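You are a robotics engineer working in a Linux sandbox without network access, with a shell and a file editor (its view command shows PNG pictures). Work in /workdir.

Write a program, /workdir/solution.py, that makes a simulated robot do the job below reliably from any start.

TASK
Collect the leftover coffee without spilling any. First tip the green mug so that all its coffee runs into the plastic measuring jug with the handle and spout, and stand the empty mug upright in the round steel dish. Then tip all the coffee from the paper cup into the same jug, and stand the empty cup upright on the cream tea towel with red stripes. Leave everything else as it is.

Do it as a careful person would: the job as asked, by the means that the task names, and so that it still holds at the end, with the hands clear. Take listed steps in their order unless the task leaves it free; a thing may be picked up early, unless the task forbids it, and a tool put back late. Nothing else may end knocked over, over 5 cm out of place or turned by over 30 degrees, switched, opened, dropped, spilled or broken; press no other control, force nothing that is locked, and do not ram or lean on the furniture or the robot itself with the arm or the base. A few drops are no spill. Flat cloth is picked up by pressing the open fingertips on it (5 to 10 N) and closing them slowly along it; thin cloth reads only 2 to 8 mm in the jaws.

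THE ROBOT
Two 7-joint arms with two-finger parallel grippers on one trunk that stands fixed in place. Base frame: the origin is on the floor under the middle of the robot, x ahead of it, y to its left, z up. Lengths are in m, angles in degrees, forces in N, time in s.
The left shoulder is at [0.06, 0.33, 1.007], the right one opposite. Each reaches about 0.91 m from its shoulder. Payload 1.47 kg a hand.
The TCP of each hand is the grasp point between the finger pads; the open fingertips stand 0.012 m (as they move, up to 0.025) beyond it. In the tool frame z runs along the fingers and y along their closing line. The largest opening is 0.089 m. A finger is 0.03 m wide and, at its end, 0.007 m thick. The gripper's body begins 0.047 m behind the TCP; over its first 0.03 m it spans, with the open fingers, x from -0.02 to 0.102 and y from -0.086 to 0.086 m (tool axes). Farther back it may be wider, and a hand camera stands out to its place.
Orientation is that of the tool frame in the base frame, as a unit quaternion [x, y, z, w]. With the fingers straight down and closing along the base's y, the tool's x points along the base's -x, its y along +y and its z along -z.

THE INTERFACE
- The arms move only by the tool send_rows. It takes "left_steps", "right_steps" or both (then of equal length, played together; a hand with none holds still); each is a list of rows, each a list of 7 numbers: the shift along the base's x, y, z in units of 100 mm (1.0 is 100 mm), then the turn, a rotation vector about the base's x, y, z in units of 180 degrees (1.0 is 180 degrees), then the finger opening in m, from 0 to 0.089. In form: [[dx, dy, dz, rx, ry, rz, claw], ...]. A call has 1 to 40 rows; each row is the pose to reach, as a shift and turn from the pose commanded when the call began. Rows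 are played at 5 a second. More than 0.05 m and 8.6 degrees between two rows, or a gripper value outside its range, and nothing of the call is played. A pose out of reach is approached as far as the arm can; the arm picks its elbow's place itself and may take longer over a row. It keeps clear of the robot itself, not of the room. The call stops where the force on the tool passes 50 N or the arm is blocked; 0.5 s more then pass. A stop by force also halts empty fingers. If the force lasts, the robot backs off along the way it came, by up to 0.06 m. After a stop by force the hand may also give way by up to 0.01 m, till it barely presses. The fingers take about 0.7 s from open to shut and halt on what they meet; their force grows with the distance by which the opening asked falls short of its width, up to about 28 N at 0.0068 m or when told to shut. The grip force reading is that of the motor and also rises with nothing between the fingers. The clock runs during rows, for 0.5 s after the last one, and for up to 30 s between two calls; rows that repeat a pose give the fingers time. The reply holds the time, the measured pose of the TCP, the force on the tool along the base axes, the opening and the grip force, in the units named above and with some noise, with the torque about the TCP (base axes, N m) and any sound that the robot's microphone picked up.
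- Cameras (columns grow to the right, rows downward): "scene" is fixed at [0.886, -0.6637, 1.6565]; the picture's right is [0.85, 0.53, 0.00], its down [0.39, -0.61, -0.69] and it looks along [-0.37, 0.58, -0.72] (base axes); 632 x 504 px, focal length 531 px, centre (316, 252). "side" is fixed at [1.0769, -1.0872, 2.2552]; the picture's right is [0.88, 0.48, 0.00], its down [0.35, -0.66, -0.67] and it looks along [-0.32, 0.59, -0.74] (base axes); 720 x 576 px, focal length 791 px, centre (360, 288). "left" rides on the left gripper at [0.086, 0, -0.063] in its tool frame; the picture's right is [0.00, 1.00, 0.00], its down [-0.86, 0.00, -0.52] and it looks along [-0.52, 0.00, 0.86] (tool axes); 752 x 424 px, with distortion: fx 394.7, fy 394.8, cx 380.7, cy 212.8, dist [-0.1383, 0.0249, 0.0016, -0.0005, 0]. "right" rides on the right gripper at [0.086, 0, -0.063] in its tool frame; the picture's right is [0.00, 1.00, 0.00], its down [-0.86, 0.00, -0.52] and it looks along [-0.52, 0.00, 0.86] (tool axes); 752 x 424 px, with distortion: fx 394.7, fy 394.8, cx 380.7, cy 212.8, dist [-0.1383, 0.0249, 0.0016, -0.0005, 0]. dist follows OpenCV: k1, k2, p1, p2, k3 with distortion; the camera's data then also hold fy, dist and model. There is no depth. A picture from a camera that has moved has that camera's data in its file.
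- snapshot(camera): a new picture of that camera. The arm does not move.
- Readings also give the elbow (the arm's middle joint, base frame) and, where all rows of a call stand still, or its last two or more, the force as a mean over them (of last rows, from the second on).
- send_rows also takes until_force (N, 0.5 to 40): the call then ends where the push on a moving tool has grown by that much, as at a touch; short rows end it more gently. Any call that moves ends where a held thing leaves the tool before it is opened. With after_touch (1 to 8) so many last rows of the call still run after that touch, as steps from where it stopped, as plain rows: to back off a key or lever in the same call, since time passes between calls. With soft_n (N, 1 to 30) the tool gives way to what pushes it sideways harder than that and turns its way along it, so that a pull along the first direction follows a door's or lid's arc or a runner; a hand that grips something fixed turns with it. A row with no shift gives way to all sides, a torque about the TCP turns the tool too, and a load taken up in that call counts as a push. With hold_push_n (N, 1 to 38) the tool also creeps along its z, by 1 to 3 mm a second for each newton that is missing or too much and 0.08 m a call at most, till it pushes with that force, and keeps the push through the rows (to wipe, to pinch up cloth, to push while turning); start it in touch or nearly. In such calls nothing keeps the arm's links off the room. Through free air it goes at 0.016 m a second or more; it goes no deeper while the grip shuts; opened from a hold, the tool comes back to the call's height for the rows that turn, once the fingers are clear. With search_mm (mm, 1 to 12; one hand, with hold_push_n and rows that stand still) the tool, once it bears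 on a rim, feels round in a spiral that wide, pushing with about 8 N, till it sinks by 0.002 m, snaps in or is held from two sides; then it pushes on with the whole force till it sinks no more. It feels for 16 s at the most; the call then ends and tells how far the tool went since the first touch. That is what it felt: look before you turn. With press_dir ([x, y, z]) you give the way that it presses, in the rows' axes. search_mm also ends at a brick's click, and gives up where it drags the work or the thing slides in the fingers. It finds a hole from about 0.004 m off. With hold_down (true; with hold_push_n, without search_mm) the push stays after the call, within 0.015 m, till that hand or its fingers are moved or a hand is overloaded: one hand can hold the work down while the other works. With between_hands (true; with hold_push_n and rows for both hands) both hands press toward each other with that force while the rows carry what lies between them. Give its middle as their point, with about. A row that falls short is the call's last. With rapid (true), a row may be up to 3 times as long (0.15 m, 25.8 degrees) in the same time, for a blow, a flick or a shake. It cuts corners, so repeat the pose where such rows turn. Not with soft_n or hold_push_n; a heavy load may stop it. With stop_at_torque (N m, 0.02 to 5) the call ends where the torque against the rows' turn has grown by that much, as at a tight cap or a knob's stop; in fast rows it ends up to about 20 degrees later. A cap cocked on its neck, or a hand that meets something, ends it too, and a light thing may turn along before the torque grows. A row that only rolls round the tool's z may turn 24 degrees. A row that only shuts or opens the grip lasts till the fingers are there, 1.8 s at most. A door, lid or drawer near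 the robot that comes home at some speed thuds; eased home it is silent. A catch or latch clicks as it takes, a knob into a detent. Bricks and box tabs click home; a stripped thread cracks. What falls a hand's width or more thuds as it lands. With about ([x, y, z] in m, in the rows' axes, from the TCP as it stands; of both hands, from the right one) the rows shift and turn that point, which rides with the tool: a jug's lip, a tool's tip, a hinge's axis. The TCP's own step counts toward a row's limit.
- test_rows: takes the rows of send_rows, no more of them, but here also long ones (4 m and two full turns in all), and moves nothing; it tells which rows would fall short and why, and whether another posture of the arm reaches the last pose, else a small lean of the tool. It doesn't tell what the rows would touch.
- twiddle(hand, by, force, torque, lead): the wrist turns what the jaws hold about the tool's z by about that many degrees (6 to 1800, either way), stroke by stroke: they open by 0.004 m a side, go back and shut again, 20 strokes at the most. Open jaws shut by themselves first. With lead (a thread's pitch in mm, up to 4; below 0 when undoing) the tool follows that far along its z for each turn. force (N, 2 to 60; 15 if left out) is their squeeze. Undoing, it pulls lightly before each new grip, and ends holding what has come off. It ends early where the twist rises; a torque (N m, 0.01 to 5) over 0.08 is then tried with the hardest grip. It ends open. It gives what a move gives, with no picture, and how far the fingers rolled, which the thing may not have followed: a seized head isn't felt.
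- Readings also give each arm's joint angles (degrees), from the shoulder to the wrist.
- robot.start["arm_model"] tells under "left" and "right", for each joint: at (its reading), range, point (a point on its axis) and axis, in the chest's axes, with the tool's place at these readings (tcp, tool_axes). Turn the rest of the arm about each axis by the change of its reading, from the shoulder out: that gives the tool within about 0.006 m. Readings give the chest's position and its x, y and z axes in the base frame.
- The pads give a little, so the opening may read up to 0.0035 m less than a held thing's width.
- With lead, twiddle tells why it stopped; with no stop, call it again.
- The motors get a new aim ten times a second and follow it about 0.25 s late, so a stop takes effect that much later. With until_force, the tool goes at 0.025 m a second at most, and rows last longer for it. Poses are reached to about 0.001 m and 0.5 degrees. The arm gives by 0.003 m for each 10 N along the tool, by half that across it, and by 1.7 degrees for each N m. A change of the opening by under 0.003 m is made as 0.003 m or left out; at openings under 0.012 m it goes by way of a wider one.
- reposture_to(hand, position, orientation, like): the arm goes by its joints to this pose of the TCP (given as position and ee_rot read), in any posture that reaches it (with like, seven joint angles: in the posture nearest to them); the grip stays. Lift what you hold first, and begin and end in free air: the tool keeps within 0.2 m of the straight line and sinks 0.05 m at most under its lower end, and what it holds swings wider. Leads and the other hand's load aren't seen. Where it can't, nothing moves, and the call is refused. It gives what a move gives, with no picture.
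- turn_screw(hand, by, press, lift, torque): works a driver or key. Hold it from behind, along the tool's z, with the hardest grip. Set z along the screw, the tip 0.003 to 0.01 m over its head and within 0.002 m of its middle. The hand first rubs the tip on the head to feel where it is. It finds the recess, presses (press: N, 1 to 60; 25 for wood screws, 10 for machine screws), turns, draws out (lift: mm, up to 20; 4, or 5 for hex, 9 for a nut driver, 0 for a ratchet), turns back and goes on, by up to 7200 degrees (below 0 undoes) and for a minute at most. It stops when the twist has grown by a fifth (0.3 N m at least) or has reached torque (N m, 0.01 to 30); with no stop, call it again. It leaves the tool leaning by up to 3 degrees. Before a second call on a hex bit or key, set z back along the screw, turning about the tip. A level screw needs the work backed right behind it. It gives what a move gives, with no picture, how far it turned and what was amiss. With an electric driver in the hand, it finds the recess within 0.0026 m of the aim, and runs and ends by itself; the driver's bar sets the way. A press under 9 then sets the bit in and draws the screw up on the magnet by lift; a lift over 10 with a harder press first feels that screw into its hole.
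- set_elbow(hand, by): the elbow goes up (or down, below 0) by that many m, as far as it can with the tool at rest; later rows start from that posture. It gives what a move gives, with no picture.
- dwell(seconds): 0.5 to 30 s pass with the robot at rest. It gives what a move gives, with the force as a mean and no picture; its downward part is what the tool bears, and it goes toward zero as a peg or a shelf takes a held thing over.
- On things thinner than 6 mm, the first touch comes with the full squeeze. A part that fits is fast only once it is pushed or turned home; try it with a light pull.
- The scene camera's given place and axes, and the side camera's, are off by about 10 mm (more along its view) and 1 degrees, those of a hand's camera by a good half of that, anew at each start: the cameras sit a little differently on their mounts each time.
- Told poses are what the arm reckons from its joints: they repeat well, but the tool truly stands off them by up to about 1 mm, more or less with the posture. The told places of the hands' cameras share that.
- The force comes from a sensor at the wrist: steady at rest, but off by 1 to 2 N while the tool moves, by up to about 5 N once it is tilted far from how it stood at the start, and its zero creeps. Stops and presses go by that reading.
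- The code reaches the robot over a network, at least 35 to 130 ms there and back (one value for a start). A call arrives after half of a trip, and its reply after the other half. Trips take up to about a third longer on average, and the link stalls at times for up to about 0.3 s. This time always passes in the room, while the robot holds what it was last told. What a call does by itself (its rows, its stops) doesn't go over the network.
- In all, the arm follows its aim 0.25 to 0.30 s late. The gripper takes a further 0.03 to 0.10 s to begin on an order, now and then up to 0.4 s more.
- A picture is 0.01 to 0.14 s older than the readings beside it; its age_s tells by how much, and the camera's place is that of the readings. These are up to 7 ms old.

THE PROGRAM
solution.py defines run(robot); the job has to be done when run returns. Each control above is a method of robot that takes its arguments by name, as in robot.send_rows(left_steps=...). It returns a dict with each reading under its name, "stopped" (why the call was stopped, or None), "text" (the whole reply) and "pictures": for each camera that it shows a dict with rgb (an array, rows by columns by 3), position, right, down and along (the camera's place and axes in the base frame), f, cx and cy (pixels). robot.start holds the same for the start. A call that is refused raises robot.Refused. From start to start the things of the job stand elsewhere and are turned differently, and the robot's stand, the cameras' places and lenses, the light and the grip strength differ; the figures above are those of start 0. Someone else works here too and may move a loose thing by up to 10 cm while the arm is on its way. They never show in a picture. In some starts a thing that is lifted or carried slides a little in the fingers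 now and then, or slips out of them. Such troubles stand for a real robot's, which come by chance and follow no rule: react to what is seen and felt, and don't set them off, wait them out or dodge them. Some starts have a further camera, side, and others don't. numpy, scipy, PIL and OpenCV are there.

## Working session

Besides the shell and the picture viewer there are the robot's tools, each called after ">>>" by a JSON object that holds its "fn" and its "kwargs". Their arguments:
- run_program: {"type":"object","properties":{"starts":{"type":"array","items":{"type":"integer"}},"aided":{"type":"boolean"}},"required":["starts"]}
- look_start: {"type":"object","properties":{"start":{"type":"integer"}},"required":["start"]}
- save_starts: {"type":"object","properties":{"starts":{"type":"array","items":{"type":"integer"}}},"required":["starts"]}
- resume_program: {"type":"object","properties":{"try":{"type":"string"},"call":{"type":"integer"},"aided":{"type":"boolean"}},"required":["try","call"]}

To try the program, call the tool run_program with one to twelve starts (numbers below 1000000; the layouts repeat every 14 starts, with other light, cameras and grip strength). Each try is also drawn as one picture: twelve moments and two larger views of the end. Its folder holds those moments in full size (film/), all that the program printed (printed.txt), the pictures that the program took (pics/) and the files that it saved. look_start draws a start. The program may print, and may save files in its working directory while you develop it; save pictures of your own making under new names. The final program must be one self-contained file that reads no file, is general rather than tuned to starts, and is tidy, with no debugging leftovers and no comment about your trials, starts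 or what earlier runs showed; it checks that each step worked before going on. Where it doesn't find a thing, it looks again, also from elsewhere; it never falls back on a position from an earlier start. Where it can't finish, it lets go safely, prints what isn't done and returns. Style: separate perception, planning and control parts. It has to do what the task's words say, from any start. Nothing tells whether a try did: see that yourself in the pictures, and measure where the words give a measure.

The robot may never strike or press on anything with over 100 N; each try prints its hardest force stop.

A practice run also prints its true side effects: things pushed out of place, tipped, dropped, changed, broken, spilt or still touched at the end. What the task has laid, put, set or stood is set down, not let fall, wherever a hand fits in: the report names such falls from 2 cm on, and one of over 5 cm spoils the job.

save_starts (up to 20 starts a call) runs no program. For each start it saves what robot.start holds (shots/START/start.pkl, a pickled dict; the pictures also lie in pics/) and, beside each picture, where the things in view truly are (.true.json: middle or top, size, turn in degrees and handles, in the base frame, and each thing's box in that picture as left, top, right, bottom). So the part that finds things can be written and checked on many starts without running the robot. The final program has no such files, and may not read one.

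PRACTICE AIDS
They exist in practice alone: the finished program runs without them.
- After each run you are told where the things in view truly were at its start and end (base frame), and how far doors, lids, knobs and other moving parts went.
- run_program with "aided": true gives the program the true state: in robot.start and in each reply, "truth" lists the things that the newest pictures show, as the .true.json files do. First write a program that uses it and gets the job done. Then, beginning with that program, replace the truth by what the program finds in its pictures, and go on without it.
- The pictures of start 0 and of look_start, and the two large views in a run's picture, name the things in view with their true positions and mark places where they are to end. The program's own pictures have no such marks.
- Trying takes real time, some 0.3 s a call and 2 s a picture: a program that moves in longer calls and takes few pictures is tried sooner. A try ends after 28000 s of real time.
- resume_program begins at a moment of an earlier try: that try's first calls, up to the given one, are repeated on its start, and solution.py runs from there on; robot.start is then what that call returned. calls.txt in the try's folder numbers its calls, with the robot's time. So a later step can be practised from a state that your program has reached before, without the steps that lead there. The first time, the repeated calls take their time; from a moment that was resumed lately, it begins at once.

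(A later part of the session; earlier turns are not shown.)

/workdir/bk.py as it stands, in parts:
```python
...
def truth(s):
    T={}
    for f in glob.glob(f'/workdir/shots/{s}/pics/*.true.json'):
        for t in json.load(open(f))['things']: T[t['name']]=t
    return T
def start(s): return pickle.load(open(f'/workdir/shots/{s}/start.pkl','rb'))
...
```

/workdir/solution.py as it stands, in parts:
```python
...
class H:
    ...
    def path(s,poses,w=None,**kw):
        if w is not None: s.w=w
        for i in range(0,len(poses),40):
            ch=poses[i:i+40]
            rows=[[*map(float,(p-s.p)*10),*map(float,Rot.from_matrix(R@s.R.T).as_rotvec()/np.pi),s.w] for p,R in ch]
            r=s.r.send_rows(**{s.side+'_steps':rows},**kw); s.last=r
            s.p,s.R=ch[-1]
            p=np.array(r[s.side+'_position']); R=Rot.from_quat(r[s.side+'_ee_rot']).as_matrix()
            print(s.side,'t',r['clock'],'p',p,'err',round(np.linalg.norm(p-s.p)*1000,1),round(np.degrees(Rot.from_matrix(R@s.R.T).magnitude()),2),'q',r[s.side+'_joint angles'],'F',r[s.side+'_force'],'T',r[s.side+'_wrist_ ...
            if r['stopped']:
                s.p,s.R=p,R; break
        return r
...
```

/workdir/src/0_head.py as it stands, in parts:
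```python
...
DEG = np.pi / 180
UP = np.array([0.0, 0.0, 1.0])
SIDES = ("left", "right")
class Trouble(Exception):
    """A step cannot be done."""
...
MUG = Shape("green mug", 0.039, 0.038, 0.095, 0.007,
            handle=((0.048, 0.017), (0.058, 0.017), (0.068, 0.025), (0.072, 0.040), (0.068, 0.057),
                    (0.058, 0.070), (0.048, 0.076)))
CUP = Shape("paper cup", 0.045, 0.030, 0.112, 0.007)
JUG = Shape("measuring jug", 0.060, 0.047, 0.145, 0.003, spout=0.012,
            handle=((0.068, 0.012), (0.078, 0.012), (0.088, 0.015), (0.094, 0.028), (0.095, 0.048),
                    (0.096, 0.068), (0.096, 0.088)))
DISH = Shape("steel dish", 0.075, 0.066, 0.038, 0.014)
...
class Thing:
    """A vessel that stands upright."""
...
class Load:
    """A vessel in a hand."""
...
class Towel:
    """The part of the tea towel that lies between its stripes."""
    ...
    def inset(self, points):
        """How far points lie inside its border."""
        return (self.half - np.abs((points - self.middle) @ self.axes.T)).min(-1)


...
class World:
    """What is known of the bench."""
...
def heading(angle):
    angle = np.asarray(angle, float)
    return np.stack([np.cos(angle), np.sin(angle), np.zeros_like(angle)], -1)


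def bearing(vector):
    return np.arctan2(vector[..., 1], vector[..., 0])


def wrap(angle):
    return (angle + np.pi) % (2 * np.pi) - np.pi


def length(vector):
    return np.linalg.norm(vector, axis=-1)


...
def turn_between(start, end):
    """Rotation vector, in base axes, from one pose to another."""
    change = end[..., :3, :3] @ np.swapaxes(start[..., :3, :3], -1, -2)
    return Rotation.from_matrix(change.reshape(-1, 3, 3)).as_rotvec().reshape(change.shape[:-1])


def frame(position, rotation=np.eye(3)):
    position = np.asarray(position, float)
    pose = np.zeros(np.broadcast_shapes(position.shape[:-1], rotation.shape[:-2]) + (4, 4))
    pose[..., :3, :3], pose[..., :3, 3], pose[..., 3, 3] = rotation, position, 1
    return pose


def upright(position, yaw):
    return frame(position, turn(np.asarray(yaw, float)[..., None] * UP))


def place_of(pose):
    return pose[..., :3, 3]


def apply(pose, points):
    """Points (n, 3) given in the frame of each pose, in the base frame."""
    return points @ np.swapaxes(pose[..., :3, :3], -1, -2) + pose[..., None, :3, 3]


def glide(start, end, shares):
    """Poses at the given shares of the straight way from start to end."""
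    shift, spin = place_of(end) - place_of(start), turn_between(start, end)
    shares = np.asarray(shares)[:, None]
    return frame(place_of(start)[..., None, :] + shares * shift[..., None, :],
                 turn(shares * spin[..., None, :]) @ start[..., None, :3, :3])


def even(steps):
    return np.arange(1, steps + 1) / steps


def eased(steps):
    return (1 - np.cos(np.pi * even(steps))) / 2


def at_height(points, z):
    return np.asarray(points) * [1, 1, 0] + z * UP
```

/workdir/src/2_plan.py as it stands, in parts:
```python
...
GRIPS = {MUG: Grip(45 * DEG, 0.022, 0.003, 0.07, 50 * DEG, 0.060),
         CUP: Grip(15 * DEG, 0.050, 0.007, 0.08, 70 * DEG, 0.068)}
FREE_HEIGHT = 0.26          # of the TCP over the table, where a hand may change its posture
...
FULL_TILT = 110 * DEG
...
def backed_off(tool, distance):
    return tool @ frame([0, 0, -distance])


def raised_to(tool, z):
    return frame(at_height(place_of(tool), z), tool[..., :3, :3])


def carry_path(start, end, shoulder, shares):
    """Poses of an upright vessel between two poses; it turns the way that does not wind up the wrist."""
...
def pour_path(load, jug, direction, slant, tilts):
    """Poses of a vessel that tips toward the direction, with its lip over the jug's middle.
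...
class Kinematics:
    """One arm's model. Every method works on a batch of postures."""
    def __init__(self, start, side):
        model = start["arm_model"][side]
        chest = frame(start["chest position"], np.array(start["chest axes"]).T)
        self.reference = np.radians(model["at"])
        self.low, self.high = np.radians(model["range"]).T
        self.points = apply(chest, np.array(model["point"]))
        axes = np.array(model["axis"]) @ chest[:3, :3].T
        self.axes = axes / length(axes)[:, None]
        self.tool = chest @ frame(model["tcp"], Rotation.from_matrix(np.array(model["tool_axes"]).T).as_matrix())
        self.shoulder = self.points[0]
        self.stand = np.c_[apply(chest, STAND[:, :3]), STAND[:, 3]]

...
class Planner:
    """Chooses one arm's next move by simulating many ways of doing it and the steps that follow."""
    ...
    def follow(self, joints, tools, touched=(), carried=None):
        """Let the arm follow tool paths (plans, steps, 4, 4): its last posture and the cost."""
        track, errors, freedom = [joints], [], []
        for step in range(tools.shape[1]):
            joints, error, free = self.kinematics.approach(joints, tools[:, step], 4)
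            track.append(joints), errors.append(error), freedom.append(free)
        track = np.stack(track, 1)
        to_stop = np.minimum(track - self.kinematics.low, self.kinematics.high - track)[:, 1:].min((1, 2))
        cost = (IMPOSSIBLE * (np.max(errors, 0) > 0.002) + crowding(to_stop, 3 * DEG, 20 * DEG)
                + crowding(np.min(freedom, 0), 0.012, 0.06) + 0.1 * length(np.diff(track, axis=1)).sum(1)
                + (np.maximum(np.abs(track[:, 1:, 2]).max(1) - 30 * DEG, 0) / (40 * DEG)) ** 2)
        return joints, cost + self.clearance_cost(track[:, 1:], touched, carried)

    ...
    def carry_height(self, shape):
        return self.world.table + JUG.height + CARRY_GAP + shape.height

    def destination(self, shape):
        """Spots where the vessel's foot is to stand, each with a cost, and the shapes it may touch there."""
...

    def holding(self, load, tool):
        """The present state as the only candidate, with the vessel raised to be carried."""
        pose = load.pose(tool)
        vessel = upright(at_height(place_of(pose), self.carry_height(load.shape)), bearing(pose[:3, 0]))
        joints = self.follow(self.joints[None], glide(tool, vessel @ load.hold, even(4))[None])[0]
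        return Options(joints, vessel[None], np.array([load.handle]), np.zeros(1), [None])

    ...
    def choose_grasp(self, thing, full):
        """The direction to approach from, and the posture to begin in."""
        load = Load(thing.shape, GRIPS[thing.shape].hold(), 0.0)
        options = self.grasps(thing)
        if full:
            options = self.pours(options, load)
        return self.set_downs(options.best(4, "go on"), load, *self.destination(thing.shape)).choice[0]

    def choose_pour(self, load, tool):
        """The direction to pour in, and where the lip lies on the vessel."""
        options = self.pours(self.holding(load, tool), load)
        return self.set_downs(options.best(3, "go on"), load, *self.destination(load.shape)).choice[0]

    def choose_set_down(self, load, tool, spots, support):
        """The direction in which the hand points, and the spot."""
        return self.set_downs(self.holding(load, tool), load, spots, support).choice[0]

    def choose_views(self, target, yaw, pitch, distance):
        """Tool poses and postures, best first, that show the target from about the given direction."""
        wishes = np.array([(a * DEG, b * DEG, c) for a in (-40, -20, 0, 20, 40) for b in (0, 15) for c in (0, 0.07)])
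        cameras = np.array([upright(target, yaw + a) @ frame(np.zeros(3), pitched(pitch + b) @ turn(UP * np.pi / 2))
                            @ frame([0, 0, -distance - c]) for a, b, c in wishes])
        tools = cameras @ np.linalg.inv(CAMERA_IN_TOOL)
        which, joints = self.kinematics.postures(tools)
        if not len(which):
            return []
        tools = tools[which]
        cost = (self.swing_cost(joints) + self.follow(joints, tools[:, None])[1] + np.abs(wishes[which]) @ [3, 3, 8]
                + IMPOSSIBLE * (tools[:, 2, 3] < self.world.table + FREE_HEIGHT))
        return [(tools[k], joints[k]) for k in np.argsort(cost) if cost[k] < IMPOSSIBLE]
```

```bash
cd /workdir; cat > src/3_control.py <<'E'
# ======================================================================================
# Control
# ======================================================================================

OPEN = 0.089
ROW_TIME = 0.2
ROWS_PER_CALL = 40


class Dropped(Trouble):
    """The vessel is no longer in the fingers."""


class Arm:
    """Moves one arm and keeps its latest readings."""

    def __init__(self, robot, side):
        self.robot, self.side = robot, side
        self.kinematics = Kinematics(robot.start, side)
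        self.opening, self.load = OPEN, None
        self.read(robot.start)

    def read(self, reply):
        """Take the readings from a reply; returns why the call was stopped, if it was."""
        def reading(name):
            return np.asarray(reply[f"{self.side}_{name}"], float)
        self.tool = frame(reading("position"), Rotation.from_quat(reading("ee_rot")).as_matrix())
        self.joints = np.radians(reading("joint angles"))
        self.force, self.width, self.squeeze = reading("force"), reading("width"), reading("gripper_force")
        return reply.get("stopped")

    def spheres(self):
        return self.kinematics.spheres(self.joints[None])[0]

    def is_holding(self):
        return self.width > self.opening + 0.0005

    def play(self, tools, **options):
        """Go through tool poses, one a row; returns whether the arm was stopped on the way."""
        for first in range(0, len(tools), ROWS_PER_CALL):
            part = tools[first:first + ROWS_PER_CALL]
            rows = np.c_[(place_of(part) - place_of(self.tool)) / 0.1, turn_between(self.tool, part) / np.pi,
                         np.full(len(part), self.opening)]
            stopped = self.read(self.robot.send_rows(**{f"{self.side}_steps": rows.tolist()}, **options))
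            if self.load and not self.is_holding():
                raise Dropped(f"the {self.load.shape.name} slipped out of the fingers")
            if stopped:
                return True
        return False

    def follow(self, tools):
        """Go through tool poses in free air."""
        self.play(tools)
        self.check_arrival(tools[-1])

    def check_arrival(self, goal):
        if length(place_of(goal) - place_of(self.tool)) > 0.008 or length(turn_between(self.tool, goal)) > 4 * DEG:
            raise Trouble(f"the {self.side} arm did not get where it was sent")

    def rows_to(self, goal, speed, spin=25 * DEG):
        """How many rows it takes to the goal at these mean speeds."""
        seconds = max(length(place_of(goal) - place_of(self.tool)) / speed, length(turn_between(self.tool, goal)) / spin)
        return int(seconds / ROW_TIME) + 2

    def move(self, goal, speed=0.08):
        self.follow(glide(self.tool, goal, eased(self.rows_to(goal, speed))))

    def feel(self, goal, speed, force):
        """Go straight toward the goal till something pushes back; returns whether something did."""
        return self.play(glide(self.tool, goal, even(self.rows_to(goal, speed))), until_force=force)

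    def swing(self, goal, joints):
        """Go to the goal by the joints, ending in about the given posture."""
        self.read(self.robot.reposture_to(
            hand=self.side, position=place_of(goal).tolist(),
            orientation=Rotation.from_matrix(goal[:3, :3]).as_quat().tolist(), like=np.degrees(joints).tolist()))
        self.check_arrival(goal)

    def set_fingers(self, opening):
        self.opening = opening
        self.play(np.repeat(self.tool[None], 5, 0))

    def release(self):
        self.load = None
        self.set_fingers(OPEN)

    def weigh(self, seconds=1.0):
        """Rest, and return the downward force on the tool."""
        self.read(self.robot.dwell(seconds=seconds))
        return -self.force[2]


E
cat > src/4_job.py <<'E'
# ======================================================================================
# The job
# ======================================================================================

ATTEMPTS = 5
REPLAN_SHIFT = 0.015        # a thing that is found farther than this from where it was has been moved
REPLAN_TURN = 25 * DEG
LOOK_TILTS = (30 * DEG, 55 * DEG)
POUR_SPEED = 10 * DEG
RETURN_SPEED = 18 * DEG


def has_moved(before, after):
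    return length(after.rim - before.rim) > REPLAN_SHIFT or abs(wrap(after.yaw - before.yaw)) > REPLAN_TURN


class Job:
    """The steps of the task. Each looks before it acts, and plans anew when things have been moved."""

    def __init__(self, robot):
        self.arms = [Arm(robot, side) for side in SIDES]
        self.eyes = Eyes(robot)
        self.world = None
        self.origins = {}
        self.emptied, self.placed = set(), set()

    def other(self, arm):
        return self.arms[arm is self.arms[0]]

    def planner(self, arm):
        return Planner(arm.kinematics, arm.joints, self.world, self.other(arm).spheres())

    def free_height(self):
        return self.world.table + FREE_HEIGHT

    # ---- looking

    def look(self):
        return self.eyes.look(self.arms)

    def aim_camera(self, arm, target, yaw, pitch, distance):
        """Point a free hand's camera at the target; returns whether that was possible."""
        for tool, joints in self.planner(arm).choose_views(target, yaw, pitch, distance)[:3]:
            try:
                arm.swing(tool, joints)
                return True
            except arm.robot.Refused:
                continue
        return False

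    def watch(self, arm, target):
        """Let a free hand look at the target from its own side of the bench."""
        inward = -np.sign(arm.kinematics.shoulder[1])
        return self.aim_camera(arm, target, inward * 90 * DEG, 35 * DEG, 0.45)

    def survey(self):
        """Look at the bench from several sides, correct the cameras' poses and find everything."""
        views = self.eyes.first_look(self.arms)
        self.world = World(self.eyes.calibrate(views))
        for yaw, pitch, share in ((50 * DEG, 65 * DEG, 1.0), (90 * DEG, 40 * DEG, 0.0)):
            for arm in self.arms:
                shoulder = arm.kinematics.shoulder
                ahead = at_height(shoulder * [1, share, 1] + [0.42, 0, 0], self.world.table)
                self.aim_camera(arm, ahead, -np.sign(shoulder[1]) * yaw, pitch, 0.55)
            latest = self.look()
            views += latest
        self.world.table = self.eyes.calibrate(views)
        self.update(latest, (MUG, CUP, JUG, DISH))
        self.find(MUG, CUP, JUG, DISH, views=latest)
        self.find_towel(views)
        self.world.clutter = map_clutter(views, self.world)
        self.origins = {shape: at_height(self.world.things[shape].rim, self.world.table) for shape in (MUG, CUP)}

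    def update(self, views, shapes):
        """Bring the world up to date with the pictures; returns the shapes that they show."""
        seen = set()
        for shape in shapes:
            thing = locate(shape, views, self.world)
            if thing:
                self.world.things[shape] = thing
                seen.add(shape)
        for arm in self.arms:
            if arm.load:
                arm.load = locate_in_hand(arm.load, arm.tool, views) or arm.load
        return seen

    def other_views(self, targets):
        """Pictures of the targets from ever new places, taken by the hands that are free to move."""
        for yaw, pitch in ((70, 45), (20, 65), (110, 60), (45, 30)):
            for target in targets:
                for arm in sorted(self.arms, key=lambda arm: length(arm.kinematics.shoulder - target)):
                    free = not arm.load and arm.tool[2, 3] > self.free_height() + 0.005
                    inward = -np.sign(arm.kinematics.shoulder[1])
                    if free and self.aim_camera(arm, target, inward * yaw * DEG, pitch * DEG, 0.5):
                        yield self.look()
                        break

    def find(self, *needed, views=None):
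        """Look where the standing vessels are now; the needed ones are sought till they are seen.

        Returns whether any has been moved.
        """
        before = dict(self.world.things)
        missing = set(needed) - self.update(views or self.look(), {*before, *needed})
        if missing:
            anywhere = [at_height([0.5, y, 0], self.world.table) for y in (0.35, 0.0, -0.35)]
            targets = [before[shape].rim for shape in missing if shape in before] or anywhere
            for views in self.other_views(targets):
                missing -= self.update(views, {*before, *needed})
                if not missing:
                    break
            else:
                raise Trouble(f"cannot see the {' and the '.join(shape.name for shape in missing)}")
        return any(has_moved(thing, self.world.things[shape]) for shape, thing in before.items())

    def find_towel(self, views):
        towel = locate_towel(views, self.world)
        if not towel:
            for more in self.other_views([at_height([0.7, y, 0], self.world.table) for y in (0.15, -0.15)]):
                views = views + more
                towel = locate_towel(views, self.world)
                if towel:
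                    break
            else:
                raise Trouble("cannot see the tea towel")
        self.world.towel = towel

    # ---- handling a vessel

    def withdraw(self, arm, distance):
        """Take the open hand back from a vessel and up into free air."""
        if distance:
            arm.move(backed_off(arm.tool, distance), 0.04)
        if arm.tool[2, 3] < self.free_height() - 0.005:
            arm.move(raised_to(arm.tool, self.free_height()))

    def pick_up(self, arm, shape):
        grip = GRIPS[shape]
        for _ in range(ATTEMPTS):
            yaw, posture = self.planner(arm).choose_grasp(self.world.things[shape], shape not in self.emptied)

            def grasp():
                return upright(self.world.things[shape].rim, yaw) @ grip.hold()

            arm.swing(raised_to(backed_off(grasp(), grip.standoff), self.free_height()), posture)
            if self.find(shape):
                continue
            if arm.feel(backed_off(grasp(), grip.standoff), 0.025, 5) or self.find(shape):
                self.withdraw(arm, 0)
                continue
            if not arm.feel(grasp(), 0.025, 4) and not self.find(shape) and self.close_on(arm, shape, yaw):
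                return
            self.withdraw(arm, grip.standoff)
            self.find(shape)
        raise Trouble(f"could not get hold of the {shape.name}")

    def close_on(self, arm, shape, yaw):
        """Close the fingers on the vessel between them and raise it; returns whether they hold it."""
        thing, grip = self.world.things[shape], GRIPS[shape]
        hold = np.linalg.inv(upright(thing.rim, yaw)) @ arm.tool
        if length(place_of(hold) - place_of(grip.hold())) > 0.008:
            return False
        arm.set_fingers(grip.opening)
        if not arm.is_holding():
            arm.release()
            return False
        hold[1, 3] = 0          # the fingers have centred it
        arm.load = Load(shape, hold, thing.yaw - yaw)
        del self.world.things[shape]
        arm.move(frame(0.02 * UP) @ arm.tool, 0.02)
        self.raise_load(arm)
        return True

    def raise_load(self, arm):
        """Bring the vessel upright to the height at which it is carried."""
        arm.move(self.planner(arm).raised(arm.load, arm.tool) @ arm.load.hold, 0.06)

    def carry(self, arm, goal):
        """Carry the upright vessel to a pose at that height."""
        rows = min(arm.rows_to(goal @ arm.load.hold, 0.07, 15 * DEG), ROWS_PER_CALL)
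        path = carry_path(arm.load.pose(arm.tool), goal, arm.kinematics.shoulder, eased(rows))
        arm.follow(path @ arm.load.hold)

    def pour(self, arm):
        shape = arm.load.shape
        for _ in range(ATTEMPTS):
            self.find(JUG)
            direction, slant = self.planner(arm).choose_pour(arm.load, arm.tool)

            def tip(jug, start, end, speed):
                tilts = start + (end - start) * even(int(abs(end - start) / speed / ROW_TIME) + 1)
                arm.follow(pour_path(arm.load, jug, direction, slant, tilts) @ arm.load.hold)

            self.carry(arm, pour_path(arm.load, self.world.things[JUG], direction, slant, np.zeros(1))[0])
            tilt, full = 0.0, arm.weigh()
            for next_tilt in (*LOOK_TILTS, FULL_TILT):
                jug = self.world.things[JUG]
                self.find(JUG)
                if length(self.world.things[JUG].rim - jug.rim) > REPLAN_SHIFT:
                    break
                jug = self.world.things[JUG]
                tip(jug, tilt, next_tilt, POUR_SPEED)
                tilt = next_tilt
            else:
                arm.weigh(2.5)
                self.look()
            tip(jug, tilt, 0.0, RETURN_SPEED)
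            print("poured", full - arm.weigh())
            if tilt == FULL_TILT and looks_empty(arm.load, arm.tool, self.look()):
                self.emptied.add(shape)
                return
        raise Trouble(f"could not empty the {shape.name}")

    def put_down(self, arm, destination, needed=()):
        """Stand the vessel on one of the spots that destination() names, and let go of it."""
        shape = arm.load.shape
        for _ in range(ATTEMPTS):
            self.find(*needed)
            yaw, spot = self.planner(arm).choose_set_down(arm.load, arm.tool, *destination())

            def over(height):
                nearest = min((place for place, _ in destination()[0]), key=lambda place: length(place - spot))
                return upright(nearest + (shape.height + height) * UP, yaw)

            self.carry(arm, raised_to(over(0), self.planner(arm).carry_height(shape)))
            if self.find(*needed):
                continue
            arm.move(over(0.045) @ arm.load.hold, 0.06)
            if not self.find(*needed) and self.touch_down(arm, over(0) @ arm.load.hold):
                self.world.things[shape] = Thing(shape, place_of(over(0)), yaw + arm.load.handle)
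                arm.release()
                self.withdraw(arm, GRIPS[shape].standoff)
                return
            self.raise_load(arm)
        raise Trouble(f"could not stand the {shape.name} down")

    def touch_down(self, arm, goal):
        """Lower the vessel till it stands; returns whether it does so at the expected height."""
        arm.move(frame(0.03 * UP) @ goal, 0.04)
        for _ in range(3):
            touched = arm.feel(frame(-0.012 * UP) @ goal, 0.012, 2.5)
            if arm.tool[2, 3] < goal[2, 3] + 0.007:
                return touched
        return False

    def is_placed(self, shape):
        thing = self.world.things[shape]
        if shape is MUG:
            return length((thing.rim - self.world.things[DISH].rim)[:2]) < DISH.foot - MUG.foot
        return self.world.towel.inset(at_height(thing.rim, self.world.table)) > shape.foot

    def clear_away(self, shape, needed):
        """Empty the vessel into the jug and stand it where it belongs."""
        goal = self.planner(self.arms[0]).destination(shape)[0][0][0]
        arm = min(self.arms, key=lambda arm: length(arm.kinematics.shoulder - goal)
                  + length(arm.kinematics.shoulder - self.world.things[shape].rim))
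        self.watch(self.other(arm), self.world.things[JUG].rim)
        for _ in range(ATTEMPTS):
            try:
                self.pick_up(arm, shape)
                if shape not in self.emptied:
                    self.pour(arm)
                self.put_down(arm, lambda: self.planner(arm).destination(shape), needed)
            except Dropped as trouble:
                print(f"Looking for it again: {trouble}.")
                arm.release()
                self.withdraw(arm, GRIPS[shape].standoff)
            self.find(shape, *needed)
            if shape in self.emptied and self.is_placed(shape):
                self.placed.add(shape)
                return
        raise Trouble(f"the {shape.name} does not stay where it belongs")

    # ---- the whole

    def carry_out(self):
        self.survey()
        self.clear_away(MUG, (DISH,))
        self.clear_away(CUP, ())

    def let_go(self):
        """Stand a vessel that is still held back where it came from."""
        for arm in self.arms:
            if arm.load:
                self.raise_load(arm)
                self.put_down(arm, lambda: ([(self.origins[arm.load.shape], 0.0)], ()))

    def left_undone(self):
        return ([f"empty the {shape.name} into the jug" for shape in (MUG, CUP) if shape not in self.emptied]
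                + [f"stand the {shape.name} {place}" for shape, place in ((MUG, "in the dish"), (CUP, "on the towel"))
                   if shape not in self.placed])


def run(robot):
    job = Job(robot)
    try:
        job.carry_out()
    except (Trouble, robot.Refused) as trouble:
        print(f"Stopped: {trouble}.")
        job.let_go()
    undone = job.left_undone()
    print(f"Not done: {'; '.join(undone)}." if undone else "Done.")
E
python3 - <<'E'
s=open('/workdir/src/2_plan.py').read()
s=s.replace('''    def holding(self, load, tool):
        """The present state as the only candidate, with the vessel raised to be carried."""
        pose = load.pose(tool)
        vessel = upright(at_height(place_of(pose), self.carry_height(load.shape)), bearing(pose[:3, 0]))
''','''    def raised(self, load, tool):
        """The pose of the held vessel once it is upright at the height at which it is carried."""
        pose = load.pose(tool)
        return upright(at_height(place_of(pose), self.carry_height(load.shape)), bearing(pose[:3, 0]))

    def holding(self, load, tool):
        """The present state as the only candidate, with the vessel raised to be carried."""
        vessel = self.raised(load, tool)
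''')
s=s.replace('''                + (np.maximum(np.abs(track[:, 1:, 2]).max(1) - 30 * DEG, 0) / (40 * DEG)) ** 2)''',
'''                + (np.maximum(np.abs(track[:, 1:, 2]).max(1) - 30 * DEG, 0) / (40 * DEG)) ** 2
                + (np.maximum(-track[:, 1:, 1].min(1) - 45 * DEG, 0) / (20 * DEG)) ** 2)''')
s=s.replace("(tools[:, 2, 3] < self.world.table + FREE_HEIGHT))","(tools[:, 2, 3] < self.world.table + FREE_HEIGHT + 0.01))")
open('/workdir/src/2_plan.py','w').write(s)
E
cat > src/stub_see.py <<'E'
class View:
    def __init__(s,name,pic,truth): s.name=name; s.pic=pic; s.truth={t['name']:t for t in truth or []}
class Eyes:
    def __init__(s,robot): s.robot=robot; s.cameras=list(robot.start['pictures'])
    def first_look(s,arms): return [View(n,p,s.robot.start['truth']) for n,p in s.robot.start['pictures'].items()]
    def look(s,arms):
        out=[]
        for n in s.cameras:
            r=s.robot.snapshot(camera=n); out.append(View(n,r['pictures'][n],r['truth']))
        return out
    def calibrate(s,views): return 0.76
NAMES={MUG:('mug',0.019),JUG:('measuring jug',0.015),CUP:('paper cup',0),DISH:('parts dish',0)}
def _t(views,n):
    for v in views[::-1]:
        if n in v.truth: return v.truth[n]
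def locate(shape,views,world):
    n,off=NAMES[shape]; t=_t(views,n)
    if t is None: return None
    if shape is DISH: return Thing(DISH,at_height(t['top'],0.76+DISH.height))
    if t['tilt']>10: return None
    y=t['yaw']*DEG if off else 0.
    return Thing(shape,at_height(np.array(t['centre'])-off*heading(y),t['foot_top_z'][1]),y)
def locate_in_hand(load,tool,views):
    n,off=NAMES[load.shape]; t=_t(views,n); P=load.pose(tool)
    if t is None: return None
    c=apply(P,(off*heading(load.handle)-load.shape.height/2*UP)[None])[0]; d=np.array(t['centre'])-c
    print('   in hand: off',(d@P[:3,:3]*1000).round(1),'tilt',t['tilt'],round(np.degrees(np.arccos(min(1,P[2,2])))))
    if length(d)<0.002: return load
    return Load(load.shape,np.linalg.inv(frame(d)@P)@tool,load.handle)
def locate_towel(views,world):
    t=_t(views,'striped linen tea towel'); return Towel(at_height(t['centre'],0.762),np.eye(3)[:2],np.array([.21,.22]))
def map_clutter(views,world):
    m=world.towel.middle
    X,Y=np.meshgrid(np.arange(100)*.01+.2,np.arange(180)*.01-.9,indexing='ij')
    return np.where((X>m[0]-0.21)&((np.abs(Y-m[1])>0.3)|(X>m[0]+0.21)),0.06+np.maximum(0,X-m[0]+0.05)*2,0)
def looks_empty(load,tool,views): return True


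E
cat > src/dev.py <<'E'


# ---------------------------------------------------------------- practice logging
import pickle as _pk, sys as _sys, time as _time, traceback as _tb
_KEEP=('mug','measuring jug','paper cup','parts dish','striped linen tea towel')
class _Proxy:
    def __init__(s,r): s.r=r; s.start=r.start; s.Refused=r.Refused; s.n=0; s.log=[]; s.last={}; s.job=None; s.note(r.start,'start',{})
    def note(s,rep,name,kw):
        e={k:v for k,v in rep.items() if k not in('pictures','truth','text')}
        e['pictures']={c:{k:v for k,v in p.items() if k!='rgb'} for c,p in rep.get('pictures',{}).items()}
        e['truth']={t['name']:t for t in rep.get('truth',[]) if t['name'] in _KEEP}
        f=_sys._getframe(2); st=[]
        while f:
            if f.f_code.co_name not in('call','play','follow','_run','run','carry_out','<listcomp>') and isinstance(f.f_locals.get('self'),(Job,Arm)): st.append(f.f_code.co_name)
            f=f.f_back
        e.update(n=s.n,call=name,stack=st[::-1],kw=kw)
        if s.job and name=='snapshot':
            e['arms']=[dict(side=a.side,tool=a.tool,joints=a.joints,width=float(a.width),load=a.load and (a.load.shape.name,a.load.hold,a.load.handle)) for a in s.job.arms]
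            w=s.job.world; e['world']=w and dict(table=w.table,things={k.name:(t.rim,t.yaw) for k,t in w.things.items()})
        s.log.append(e)
        held=[a.load.shape.name for a in s.job.arms if a.load] if s.job else []
        for k,t in e['truth'].items():
            c=np.array(t.get('centre',t.get('top'))); o=s.last.get(k); s.last[k]=c
            if o is not None and length(c-o)>0.0025 and not any(k in h for h in held): print('   TRUTH',k,o,'->',c,'yaw',t.get('yaw'),'tilt',t.get('tilt'),'call',s.n)
        if name not in('snapshot','start'):
            sd=kw.get('hand') or ('left' if 'left_steps' in kw else 'right' if 'right_steps' in kw else None) or next((a.side for a in s.job.arms if a.load),'left')
            print(s.n,'t',rep['clock'],'/'.join(e['stack'][1:]),sd,rep[sd+'_position'],np.round(rep[sd+'_joint angles']).astype(int).tolist(),'F',rep[sd+'_force'],'w',rep[sd+'_width'],rep[sd+'_gripper_force'],rep['stopped'] or '')
    def __getattr__(s,name):
        def call(**kw):
            try: rep=getattr(s.r,name)(**kw)
            except s.Refused as x: print('REFUSED',name,x); raise
            s.n+=1; s.note(rep,name,kw); return rep
        return call
_run=run
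def run(robot):
    np.set_printoptions(precision=4,suppress=True,linewidth=170)
    p=_Proxy(robot); init=Job.__init__
    def hook(self,r): init(self,r); p.job=self
    Job.__init__=hook; t=_time.process_time()
    try: _run(p)
    except Exception: print('CRASH',_tb.format_exc())
    finally:
        Job.__init__=init; print('cpu %.0f s, calls %d'%(_time.process_time()-t,p.n)); _pk.dump(p.log,open('log.pkl','wb'))
E
cat > mk.sh <<'E'
#!/bin/bash
cd /workdir
case $1 in
 stub) cat src/0_head.py src/stub_see.py src/2_plan.py src/3_control.py src/4_job.py src/dev.py > solution.py;;
 dev) cat src/0_head.py src/1_see.py src/2_plan.py src/3_control.py src/4_job.py src/dev.py > solution.py;;
 final) cat src/0_head.py src/1_see.py src/2_plan.py src/3_control.py src/4_job.py > solution.py;;
esac
python3 -m py_compile solution.py && wc -l solution.py
E
chmod +x mk.sh; ./mk.sh stub
```

```text
1015 solution.py
```

>>> {"fn": "run_program", "kwargs": {"starts": [0], "aided": true}}

```text
start 0: the program ran to its end; ended at 189 s after 160 calls; force stops 0; side effects: none; picture: runs/005_start0/film.png
truly, at the start (base frame, m): mug middle [0.533, 0.232, 0.807], turned 171.0 degrees; measuring jug middle [0.559, 0.025, 0.832], turned 2.0 degrees; parts dish top [0.545, 0.42, 0.774], turned 2.0 degrees; paper cup middle [0.534, -0.407, 0.816], turned 74.0 degrees; striped linen tea towel middle [0.891, 0.1, 0.761], its own corners [[0.681, 0.405, 0.761], [0.684, -0.195, 0.761], [1.107, -0.198, 0.761], [1.103, 0.401, 0.762]], 100% lying open
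truly, at the end (base frame, m): mug middle [0.527, 0.428, 0.821], turned 156.0 degrees; measuring jug middle [0.559, 0.025, 0.832], turned 2.0 degrees; parts dish top [0.545, 0.42, 0.774], turned 2.0 degrees; paper cup middle [0.83, 0.035, 0.817], turned 63.0 degrees; striped linen tea towel middle [0.891, 0.1, 0.761], its own corners [[0.681, 0.405, 0.761], [0.684, -0.195, 0.761], [1.107, -0.198, 0.761], [1.103, 0.401, 0.762]], 100% lying open; steel parts dish middle [0.545, 0.42, 0.781], turned 2.0 degrees; steel carabiner middle [0.719, -0.279, 0.767], turned -82.0 degrees; white slider pen middle [0.79, -0.296, 0.769], turned -92.0 degrees; carabiner gate middle [0.706, -0.28, 0.767], turned to -0.0 degrees (shut 0.0, open 32.0); blue slider pen middle [0.816, -0.3, 0.769], turned -87.0 degrees; orange slider pen middle [0.763, -0.302, 0.769], turned -86.0 degrees; white pen thumb slider middle [0.79, -0.306, 0.776], slid to 0.0 (shut 0.0, open 0.008); blue pen thumb slider middle [0.816, -0.31, 0.776], slid to 0.0 (shut 0.0, open 0.008); tare key middle [0.726, 0.466, 0.777], slid to -0.0 (shut 0.0, open 0.002); turntable key middle [0.866, -0.318, 0.777], slid to -0.0 (shut 0.0, open 0.002); capsule cap middle [0.72, -0.347, 0.802], turned -90.0 degrees
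truly, parts that move: tare key slides from 0 (shut) to 2 (open) mm: -0 at the start, -0 to -0 on the way, -0 at the end; scale power key slides from 0 (shut) to 2 (open) mm: -0 at the start, -0 to -0 on the way, -0 at the end; fob light button slides from 0 (shut) to 2 (open) mm: -0 at the start, -0 to -0 on the way, -0 at the end; carabiner gate turns from 0 (shut) to 32 (open) degrees: -0 at the start, -0 to -0 on the way, -0 at the end; orange pen thumb slider slides from 0 (shut) to 8 (open) mm: 0 at the start, 0 to 0 on the way, 0 at the end; white pen thumb slider slides from 0 (shut) to 8 (open) mm: 0 at the start, 0 to 0 on the way, 0 at the end; blue pen thumb slider slides from 0 (shut) to 8 (open) mm: 0 at the start, 0 to 0 on the way, 0 at the end; show case lid turns from 0 (shut) to 100 (open) degrees: -0 at the start, -0 to -0 on the way, -0 at the end
 w 0.0693 5.3 
105 t 124.6 pick_up/close_on/raise_load/move right [0.5315, -0.4128, 0.9972] [-45, 16, 7, 115, 65, 92, -133] F [0.9, 0.4, -4.5] w 0.0693 5.6 
   in hand: off [ 1.1 -0.  -1.5] tilt 0 0
110 t 134.0 pour/carry right [0.4974, -0.009, 0.9966] [-14, 16, 29, 118, 75, 72, -129] F [1.5, 0.6, -3.0] w 0.0693 5.2 
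111 t 135.6 pour/weigh right [0.4975, -0.0093, 0.9967] [-14, 16, 29, 118, 75, 72, -129] F [1.5, 0.5, -3.0] w 0.0693 5.5 
   in hand: off [ 1.3  0.2 -1. ] tilt 0 0
116 t 140.2 pour right [0.481, -0.0191, 0.9892] [-12, 17, 27, 113, 62, 77, -95] F [1.7, 0.5, -2.3] w 0.0693 5.0 
   in hand: off [ 2.   0.3 -1.2] tilt 30 30
121 t 144.1 pour right [0.4808, -0.0207, 0.9815] [-8, 25, 25, 102, 52, 84, -67] F [1.3, 0.9, -2.0] w 0.0693 5.2 
   in hand: off [-0.3 -0.1  0.8] tilt 55 55
126 t 151.0 pour right [0.5134, -0.0021, 0.9857] [2, 54, 22, 61, 47, 111, -5] F [1.9, 0.6, -0.3] w 0.0696 4.6 
127 t 154.1 pour/weigh right [0.5133, -0.0024, 0.9852] [2, 54, 22, 61, 47, 111, -5] F [1.7, 0.3, -0.7] w 0.0696 5.5 
132 t 161.6 pour right [0.4983, -0.0103, 0.9976] [-15, 16, 30, 118, 74, 72, -129] F [1.7, 0.6, -2.3] w 0.0693 5.0 
133 t 163.4 pour/weigh right [0.4983, -0.0106, 0.9978] [-15, 16, 30, 118, 74, 72, -129] F [1.7, 0.5, -2.4] w 0.0693 5.1 
poured 0.6000000000000001
   in hand: off [-0.4 -0.4  0.1] tilt 0 0
142 t 171.0 put_down/carry right [0.827, 0.0277, 0.9978] [8, 56, 21, 56, 75, 32, -103] F [0.5, -0.2, -4.0] w 0.0696 5.7 
   in hand: off [-0.3  0.7  1.1] tilt 0 0
147 t 174.7 put_down/move right [0.8272, 0.0273, 0.8699] [7, 69, 26, 53, 80, 31, -118] F [0.5, 0.0, -4.0] w 0.0693 5.4 
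   in hand: off [-0.1  1.1  1. ] tilt 0 0
152 t 176.8 put_down/touch_down/move right [0.8275, 0.0285, 0.8544] [7, 72, 26, 51, 80, 31, -120] F [0.5, 0.0, -4.0] w 0.0693 5.9 
153 t 180.7 put_down/touch_down/feel right [0.8275, 0.0277, 0.8238] [7, 76, 26, 48, 80, 31, -121] F [0.8, -0.2, -3.3] w 0.0696 5.2 stopped in row 16 (right hand): the force on the tool changed by as much as was asked; the commanded pose now lies on the row's line, as far along as the tool got
154 t 182.7 put_down/release/set_fingers right [0.8274, 0.0278, 0.8235] [7, 76, 26, 48, 80, 31, -121] F [0.7, 0.2, -4.0] w 0.0887 0.1 
155 t 185.6 put_down/withdraw/move right [0.789, -0.0394, 0.8443] [-7, 61, 31, 74, 87, 33, -134] F [0.4, 0.1, -3.9] w 0.0887 0.0 
156 t 188.6 put_down/withdraw/move right [0.7887, -0.0401, 1.0207] [-6, 43, 30, 78, 78, 33, -112] F [0.5, 0.1, -4.1] w 0.0887 0.0 
Done.
cpu 11 s, calls 160
```

View /workdir/runs/005_start0/film.png

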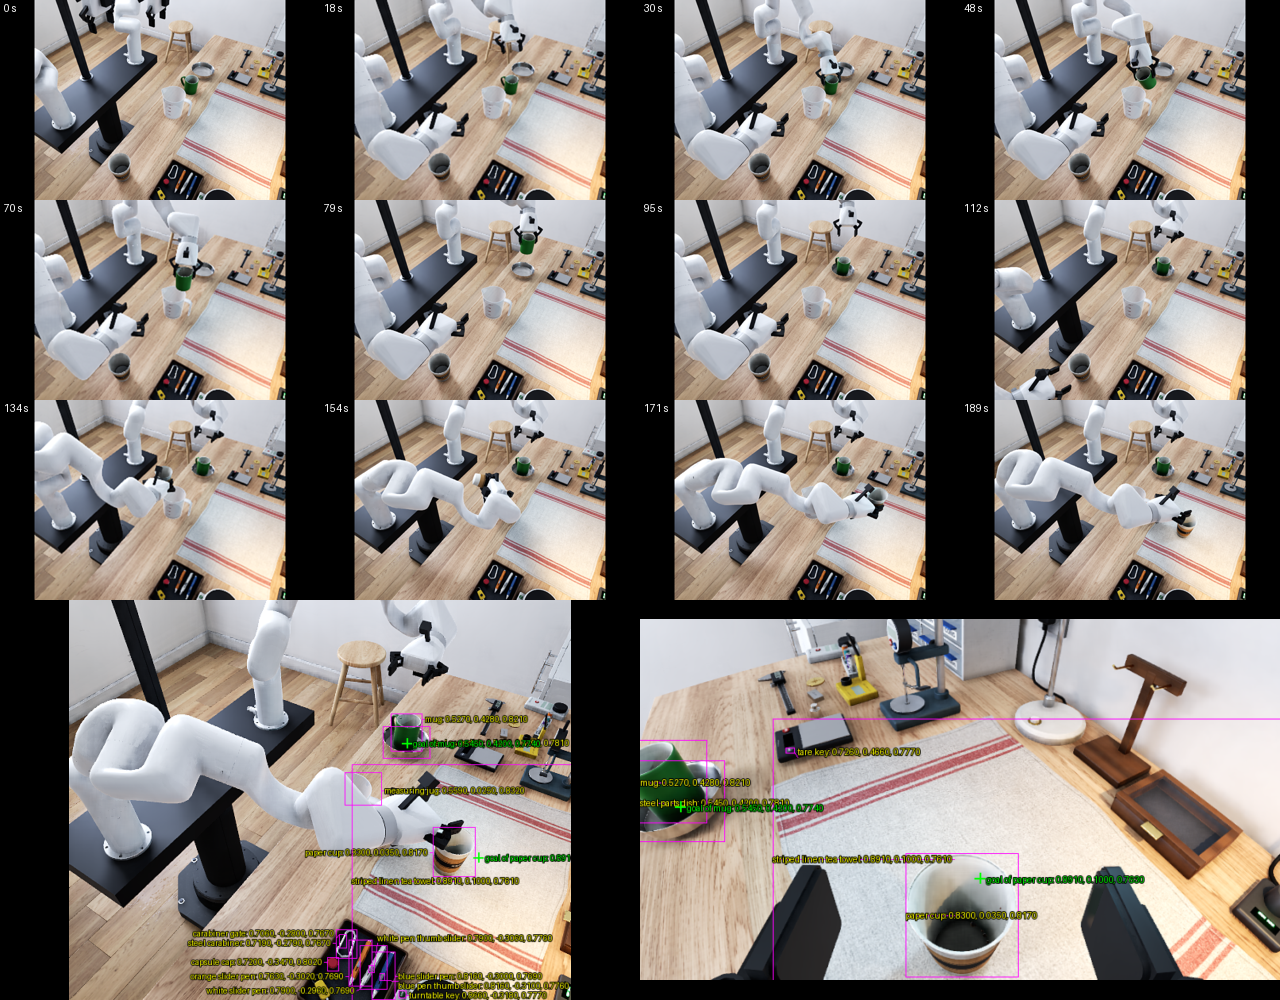

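```bash
cd /workdir; head -60 runs/005_start0/printed.txt | cut -c1-190; ls runs/005_start0; du -sh runs/005_start0
```

```text
1 t 3.6 aim_camera/swing left [0.3336, 0.5045, 1.1515] [-61, -22, -7, 122, 48, 106, -114] F [-0.2, 0.4, 0.0] w 0.0887 0.0 
2 t 6.6 aim_camera/swing right [0.3334, -0.5048, 1.1517] [-61, -22, -7, 122, 48, 106, -114] F [0.1, 0.3, -3.4] w 0.0887 0.0 
7 t 9.8 aim_camera/swing left [0.4797, 0.4264, 1.0637] [-46, 22, 4, 98, 56, 119, -132] F [-0.4, 0.8, 0.4] w 0.0887 0.1 
8 t 11.7 aim_camera/swing right [0.48, -0.4258, 1.0638] [-46, 22, 4, 99, 56, 119, -132] F [1.3, 0.5, -3.2] w 0.0887 0.1 
13 t 13.7 watch/aim_camera/swing right [0.5447, -0.287, 1.073] [-27, 19, 2, 106, 71, 108, -128] F [1.6, 0.4, -3.1] w 0.0887 0.0 
14 t 18.4 pick_up/swing left [0.5148, 0.2657, 1.0192] [4, -22, -5, 143, 52, 37, -83] F [-0.1, 0.3, 0.1] w 0.0887 0.1 
19 t 25.5 pick_up/feel left [0.5151, 0.2667, 0.8834] [11, -5, -10, 146, 85, 29, -119] F [-0.4, -0.1, 0.3] w 0.0887 0.1 
24 t 30.0 pick_up/feel left [0.5499, 0.2309, 0.8329] [13, 10, -7, 138, 101, 28, -131] F [-0.2, 0.2, 0.1] w 0.0887 0.1 
29 t 32.5 pick_up/close_on/set_fingers left [0.5495, 0.231, 0.8328] [13, 10, -7, 138, 101, 28, -131] F [-1.1, -0.6, 0.6] w 0.0792 27.8 
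30 t 34.6 pick_up/close_on/move left [0.549, 0.2311, 0.8529] [14, 6, -7, 138, 97, 27, -126] F [-0.3, 0.1, -4.2] w 0.0792 27.9 
31 t 38.0 pick_up/close_on/raise_load/move left [0.5493, 0.2313, 1.0077] [10, -14, -5, 138, 57, 31, -84] F [-0.3, -0.3, -3.9] w 0.0792 27.4 
   in hand: off [ 1.4  0.7 -0.2] tilt 0 0
36 t 42.1 pour/carry left [0.5678, 0.069, 1.0078] [18, 2, 0, 120, 57, 42, -90] F [-0.6, 0.3, -3.9] w 0.0792 27.8 
37 t 43.8 pour/weigh left [0.5676, 0.0691, 1.0078] [18, 2, 0, 120, 57, 42, -90] F [-0.6, 0.3, -3.9] w 0.0792 27.7 
   in hand: off [ 1.3 -0.2  0.6] tilt 0 0
42 t 48.3 pour left [0.5697, 0.0736, 1.0026] [21, -1, 5, 126, 13, 23, -63] F [-0.2, 0.2, -3.8] w 0.0792 28.5 
   in hand: off [0.7 0.8 0.7] tilt 30 30
47 t 52.2 pour left [0.5684, 0.0701, 0.9946] [22, 0, 8, 124, -44, 27, -21] F [-0.2, -0.1, -3.9] w 0.0792 27.6 
   in hand: off [0.6 0.9 0. ] tilt 55 55
52 t 59.1 pour left [0.55, 0.0409, 0.9884] [40, 17, 15, 119, -92, 79, 2] F [-0.5, 0.0, -2.9] w 0.0792 28.1 
53 t 62.2 pour/weigh left [0.5503, 0.041, 0.9888] [40, 17, 15, 119, -92, 79, 2] F [-0.4, 0.0, -3.0] w 0.0792 28.2 
58 t 69.7 pour left [0.5689, 0.0692, 1.0084] [16, 2, 2, 120, 56, 41, -90] F [-0.1, 0.4, -2.9] w 0.0792 27.6 
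59 t 71.3 pour/weigh left [0.5673, 0.069, 1.0079] [16, 2, 2, 120, 57, 42, -90] F [-0.1, 0.3, -2.7] w 0.0792 28.2 
poured 1.1999999999999997
   in hand: off [1.7 1.1 0.5] tilt 0 0
68 t 78.8 put_down/carry left [0.5424, 0.4233, 1.0076] [-7, 1, -22, 118, 50, 70, -111] F [-0.6, -0.1, -3.0] w 0.0792 28.1 
   in hand: off [-0.2 -0.1 -0.7] tilt 0 0
73 t 82.3 put_down/move left [0.5418, 0.423, 0.8915] [-8, 11, -21, 125, 60, 61, -127] F [-0.5, -0.1, -3.0] w 0.0792 28.5 
   in hand: off [-1.  -0.2 -0.4] tilt 1 0
78 t 84.2 put_down/touch_down/move left [0.5425, 0.4232, 0.8758] [-8, 13, -20, 125, 61, 61, -129] F [-0.4, 0.0, -2.9] w 0.0792 27.7 
79 t 88.0 put_down/touch_down/feel left [0.5422, 0.4231, 0.847] [-9, 17, -20, 124, 64, 60, -132] F [-0.2, 0.2, -2.8] w 0.0792 27.7 stopped in row 16 (left hand): the force on the tool change
80 t 89.9 put_down/release/set_fingers left [0.5419, 0.4238, 0.847] [-9, 17, -20, 124, 64, 60, -132] F [-0.1, 0.0, -0.1] w 0.0884 0.0 
81 t 92.5 put_down/withdraw/move left [0.5168, 0.4669, 0.8962] [-13, 12, -23, 123, 56, 67, -129] F [-0.1, 0.0, 0.1] w 0.0884 0.0 
82 t 95.1 put_down/withdraw/move left [0.5169, 0.4664, 1.0201] [-13, 1, -24, 116, 47, 76, -113] F [-0.4, 0.1, 0.2] w 0.0884 0.1 
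87 t 97.5 watch/aim_camera/swing left [0.5444, 0.3359, 1.0732] [-33, 23, 3, 100, 68, 112, -128] F [-0.6, -0.3, 0.4] w 0.0884 0.0 
88 t 103.2 pick_up/swing right [0.5048, -0.4868, 1.0196] [-50, 19, 3, 106, 61, 102, -132] F [1.0, 0.3, -3.4] w 0.0887 0.0 
93 t 111.8 pick_up/feel right [0.5055, -0.486, 0.8433] [-49, 38, 2, 107, 59, 91, -148] F [0.9, 0.3, -3.6] w 0.0887 0.1 
98 t 116.6 pick_up/feel right [0.5319, -0.4128, 0.8217] [-43, 37, 6, 113, 65, 82, -150] F [0.9, 0.3, -3.7] w 0.0887 0.0 
103 t 119.1 pick_up/close_on/set_fingers right [0.532, -0.4136, 0.8228] [-43, 37, 6, 113, 65, 83, -150] F [0.2, 0.0, -0.2] w 0.0696 5.9 
104 t 121.1 pick_up/close_on/move right [0.5316, -0.4136, 0.8415] [-44, 34, 7, 114, 65, 84, -149] F [1.0, 0.1, -4.6] w 0.0693 5.3 
105 t 124.6 pick_up/close_on/raise_load/move right [0.5315, -0.4128, 0.9972] [-45, 16, 7, 115, 65, 92, -133] F [0.9, 0.4, -4.5] w 0.0693 5.6 
   in hand: off [ 1.1 -0.  -1.5] tilt 0 0
110 t 134.0 pour/carry right [0.4974, -0.009, 0.9966] [-14, 16, 29, 118, 75, 72, -129] F [1.5, 0.6, -3.0] w 0.0693 5.2 
111 t 135.6 pour/weigh right [0.4975, -0.0093, 0.9967] [-14, 16, 29, 118, 75, 72, -129] F [1.5, 0.5, -3.0] w 0.0693 5.5 
   in hand: off [ 1.3  0.2 -1. ] tilt 0 0
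116 t 140.2 pour right [0.481, -0.0191, 0.9892] [-12, 17, 27, 113, 62, 77, -95] F [1.7, 0.5, -2.3] w 0.0693 5.0 
   in hand: off [ 2.   0.3 -1.2] tilt 30 30
121 t 144.1 pour right [0.4808, -0.0207, 0.9815] [-8, 25, 25, 102, 52, 84, -67] F [1.3, 0.9, -2.0] w 0.0693 5.2 
   in hand: off [-0.3 -0.1  0.8] tilt 55 55
126 t 151.0 pour right [0.5134, -0.0021, 0.9857] [2, 54, 22, 61, 47, 111, -5] F [1.9, 0.6, -0.3] w 0.0696 4.6 
127 t 154.1 pour/weigh right [0.5133, -0.0024, 0.9852] [2, 54, 22, 61, 47, 111, -5] F [1.7, 0.3, -0.7] w 0.0696 5.5 
132 t 161.6 pour right [0.4983, -0.0103, 0.9976] [-15, 16, 30, 118, 74, 72, -129] F [1.7, 0.6, -2.3] w 0.0693 5.0 
133 t 163.4 pour/weigh right [0.4983, -0.0106, 0.9978] [-15, 16, 30, 118, 74, 72, -129] F [1.7, 0.5, -2.4] w 0.0693 5.1 
poured 0.6000000000000001
   in hand: off [-0.4 -0.4  0.1] tilt 0 0
142 t 171.0 put_down/carry right [0.827, 0.0277, 0.9978] [8, 56, 21, 56, 75, 32, -103] F [0.5, -0.2, -4.0] w 0.0696 5.7 
   in hand: off [-0.3  0.7  1.1] tilt 0 0
147 t 174.7 put_down/move right [0.8272, 0.0273, 0.8699] [7, 69, 26, 53, 80, 31, -118] F [0.5, 0.0, -4.0] w 0.0693 5.4 
   in hand: off [-0.1  1.1  1. ] tilt 0 0
152 t 176.8 put_down/touch_down/move right [0.8275, 0.0285, 0.8544] [7, 72, 26, 51, 80, 31, -120] F [0.5, 0.0, -4.0] w 0.0693 5.9 
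calls.txt
film
film.png
log.pkl
pics
printed.txt
solution.py
67M	runs/005_start0
```

```bash
cd /workdir; python3 - <<'E'
s=open('/workdir/src/stub_see.py').read()
s=s.replace('''    def look(s,arms):
        out=[]
        for n in s.cameras:
''','''    def look(s,arms):
        out=[]
        for n in ('scene','left','right'):
''')
open('/workdir/src/stub_see.py','w').write(s)
E
./mk.sh stub
```

```text
1015 solution.py
```

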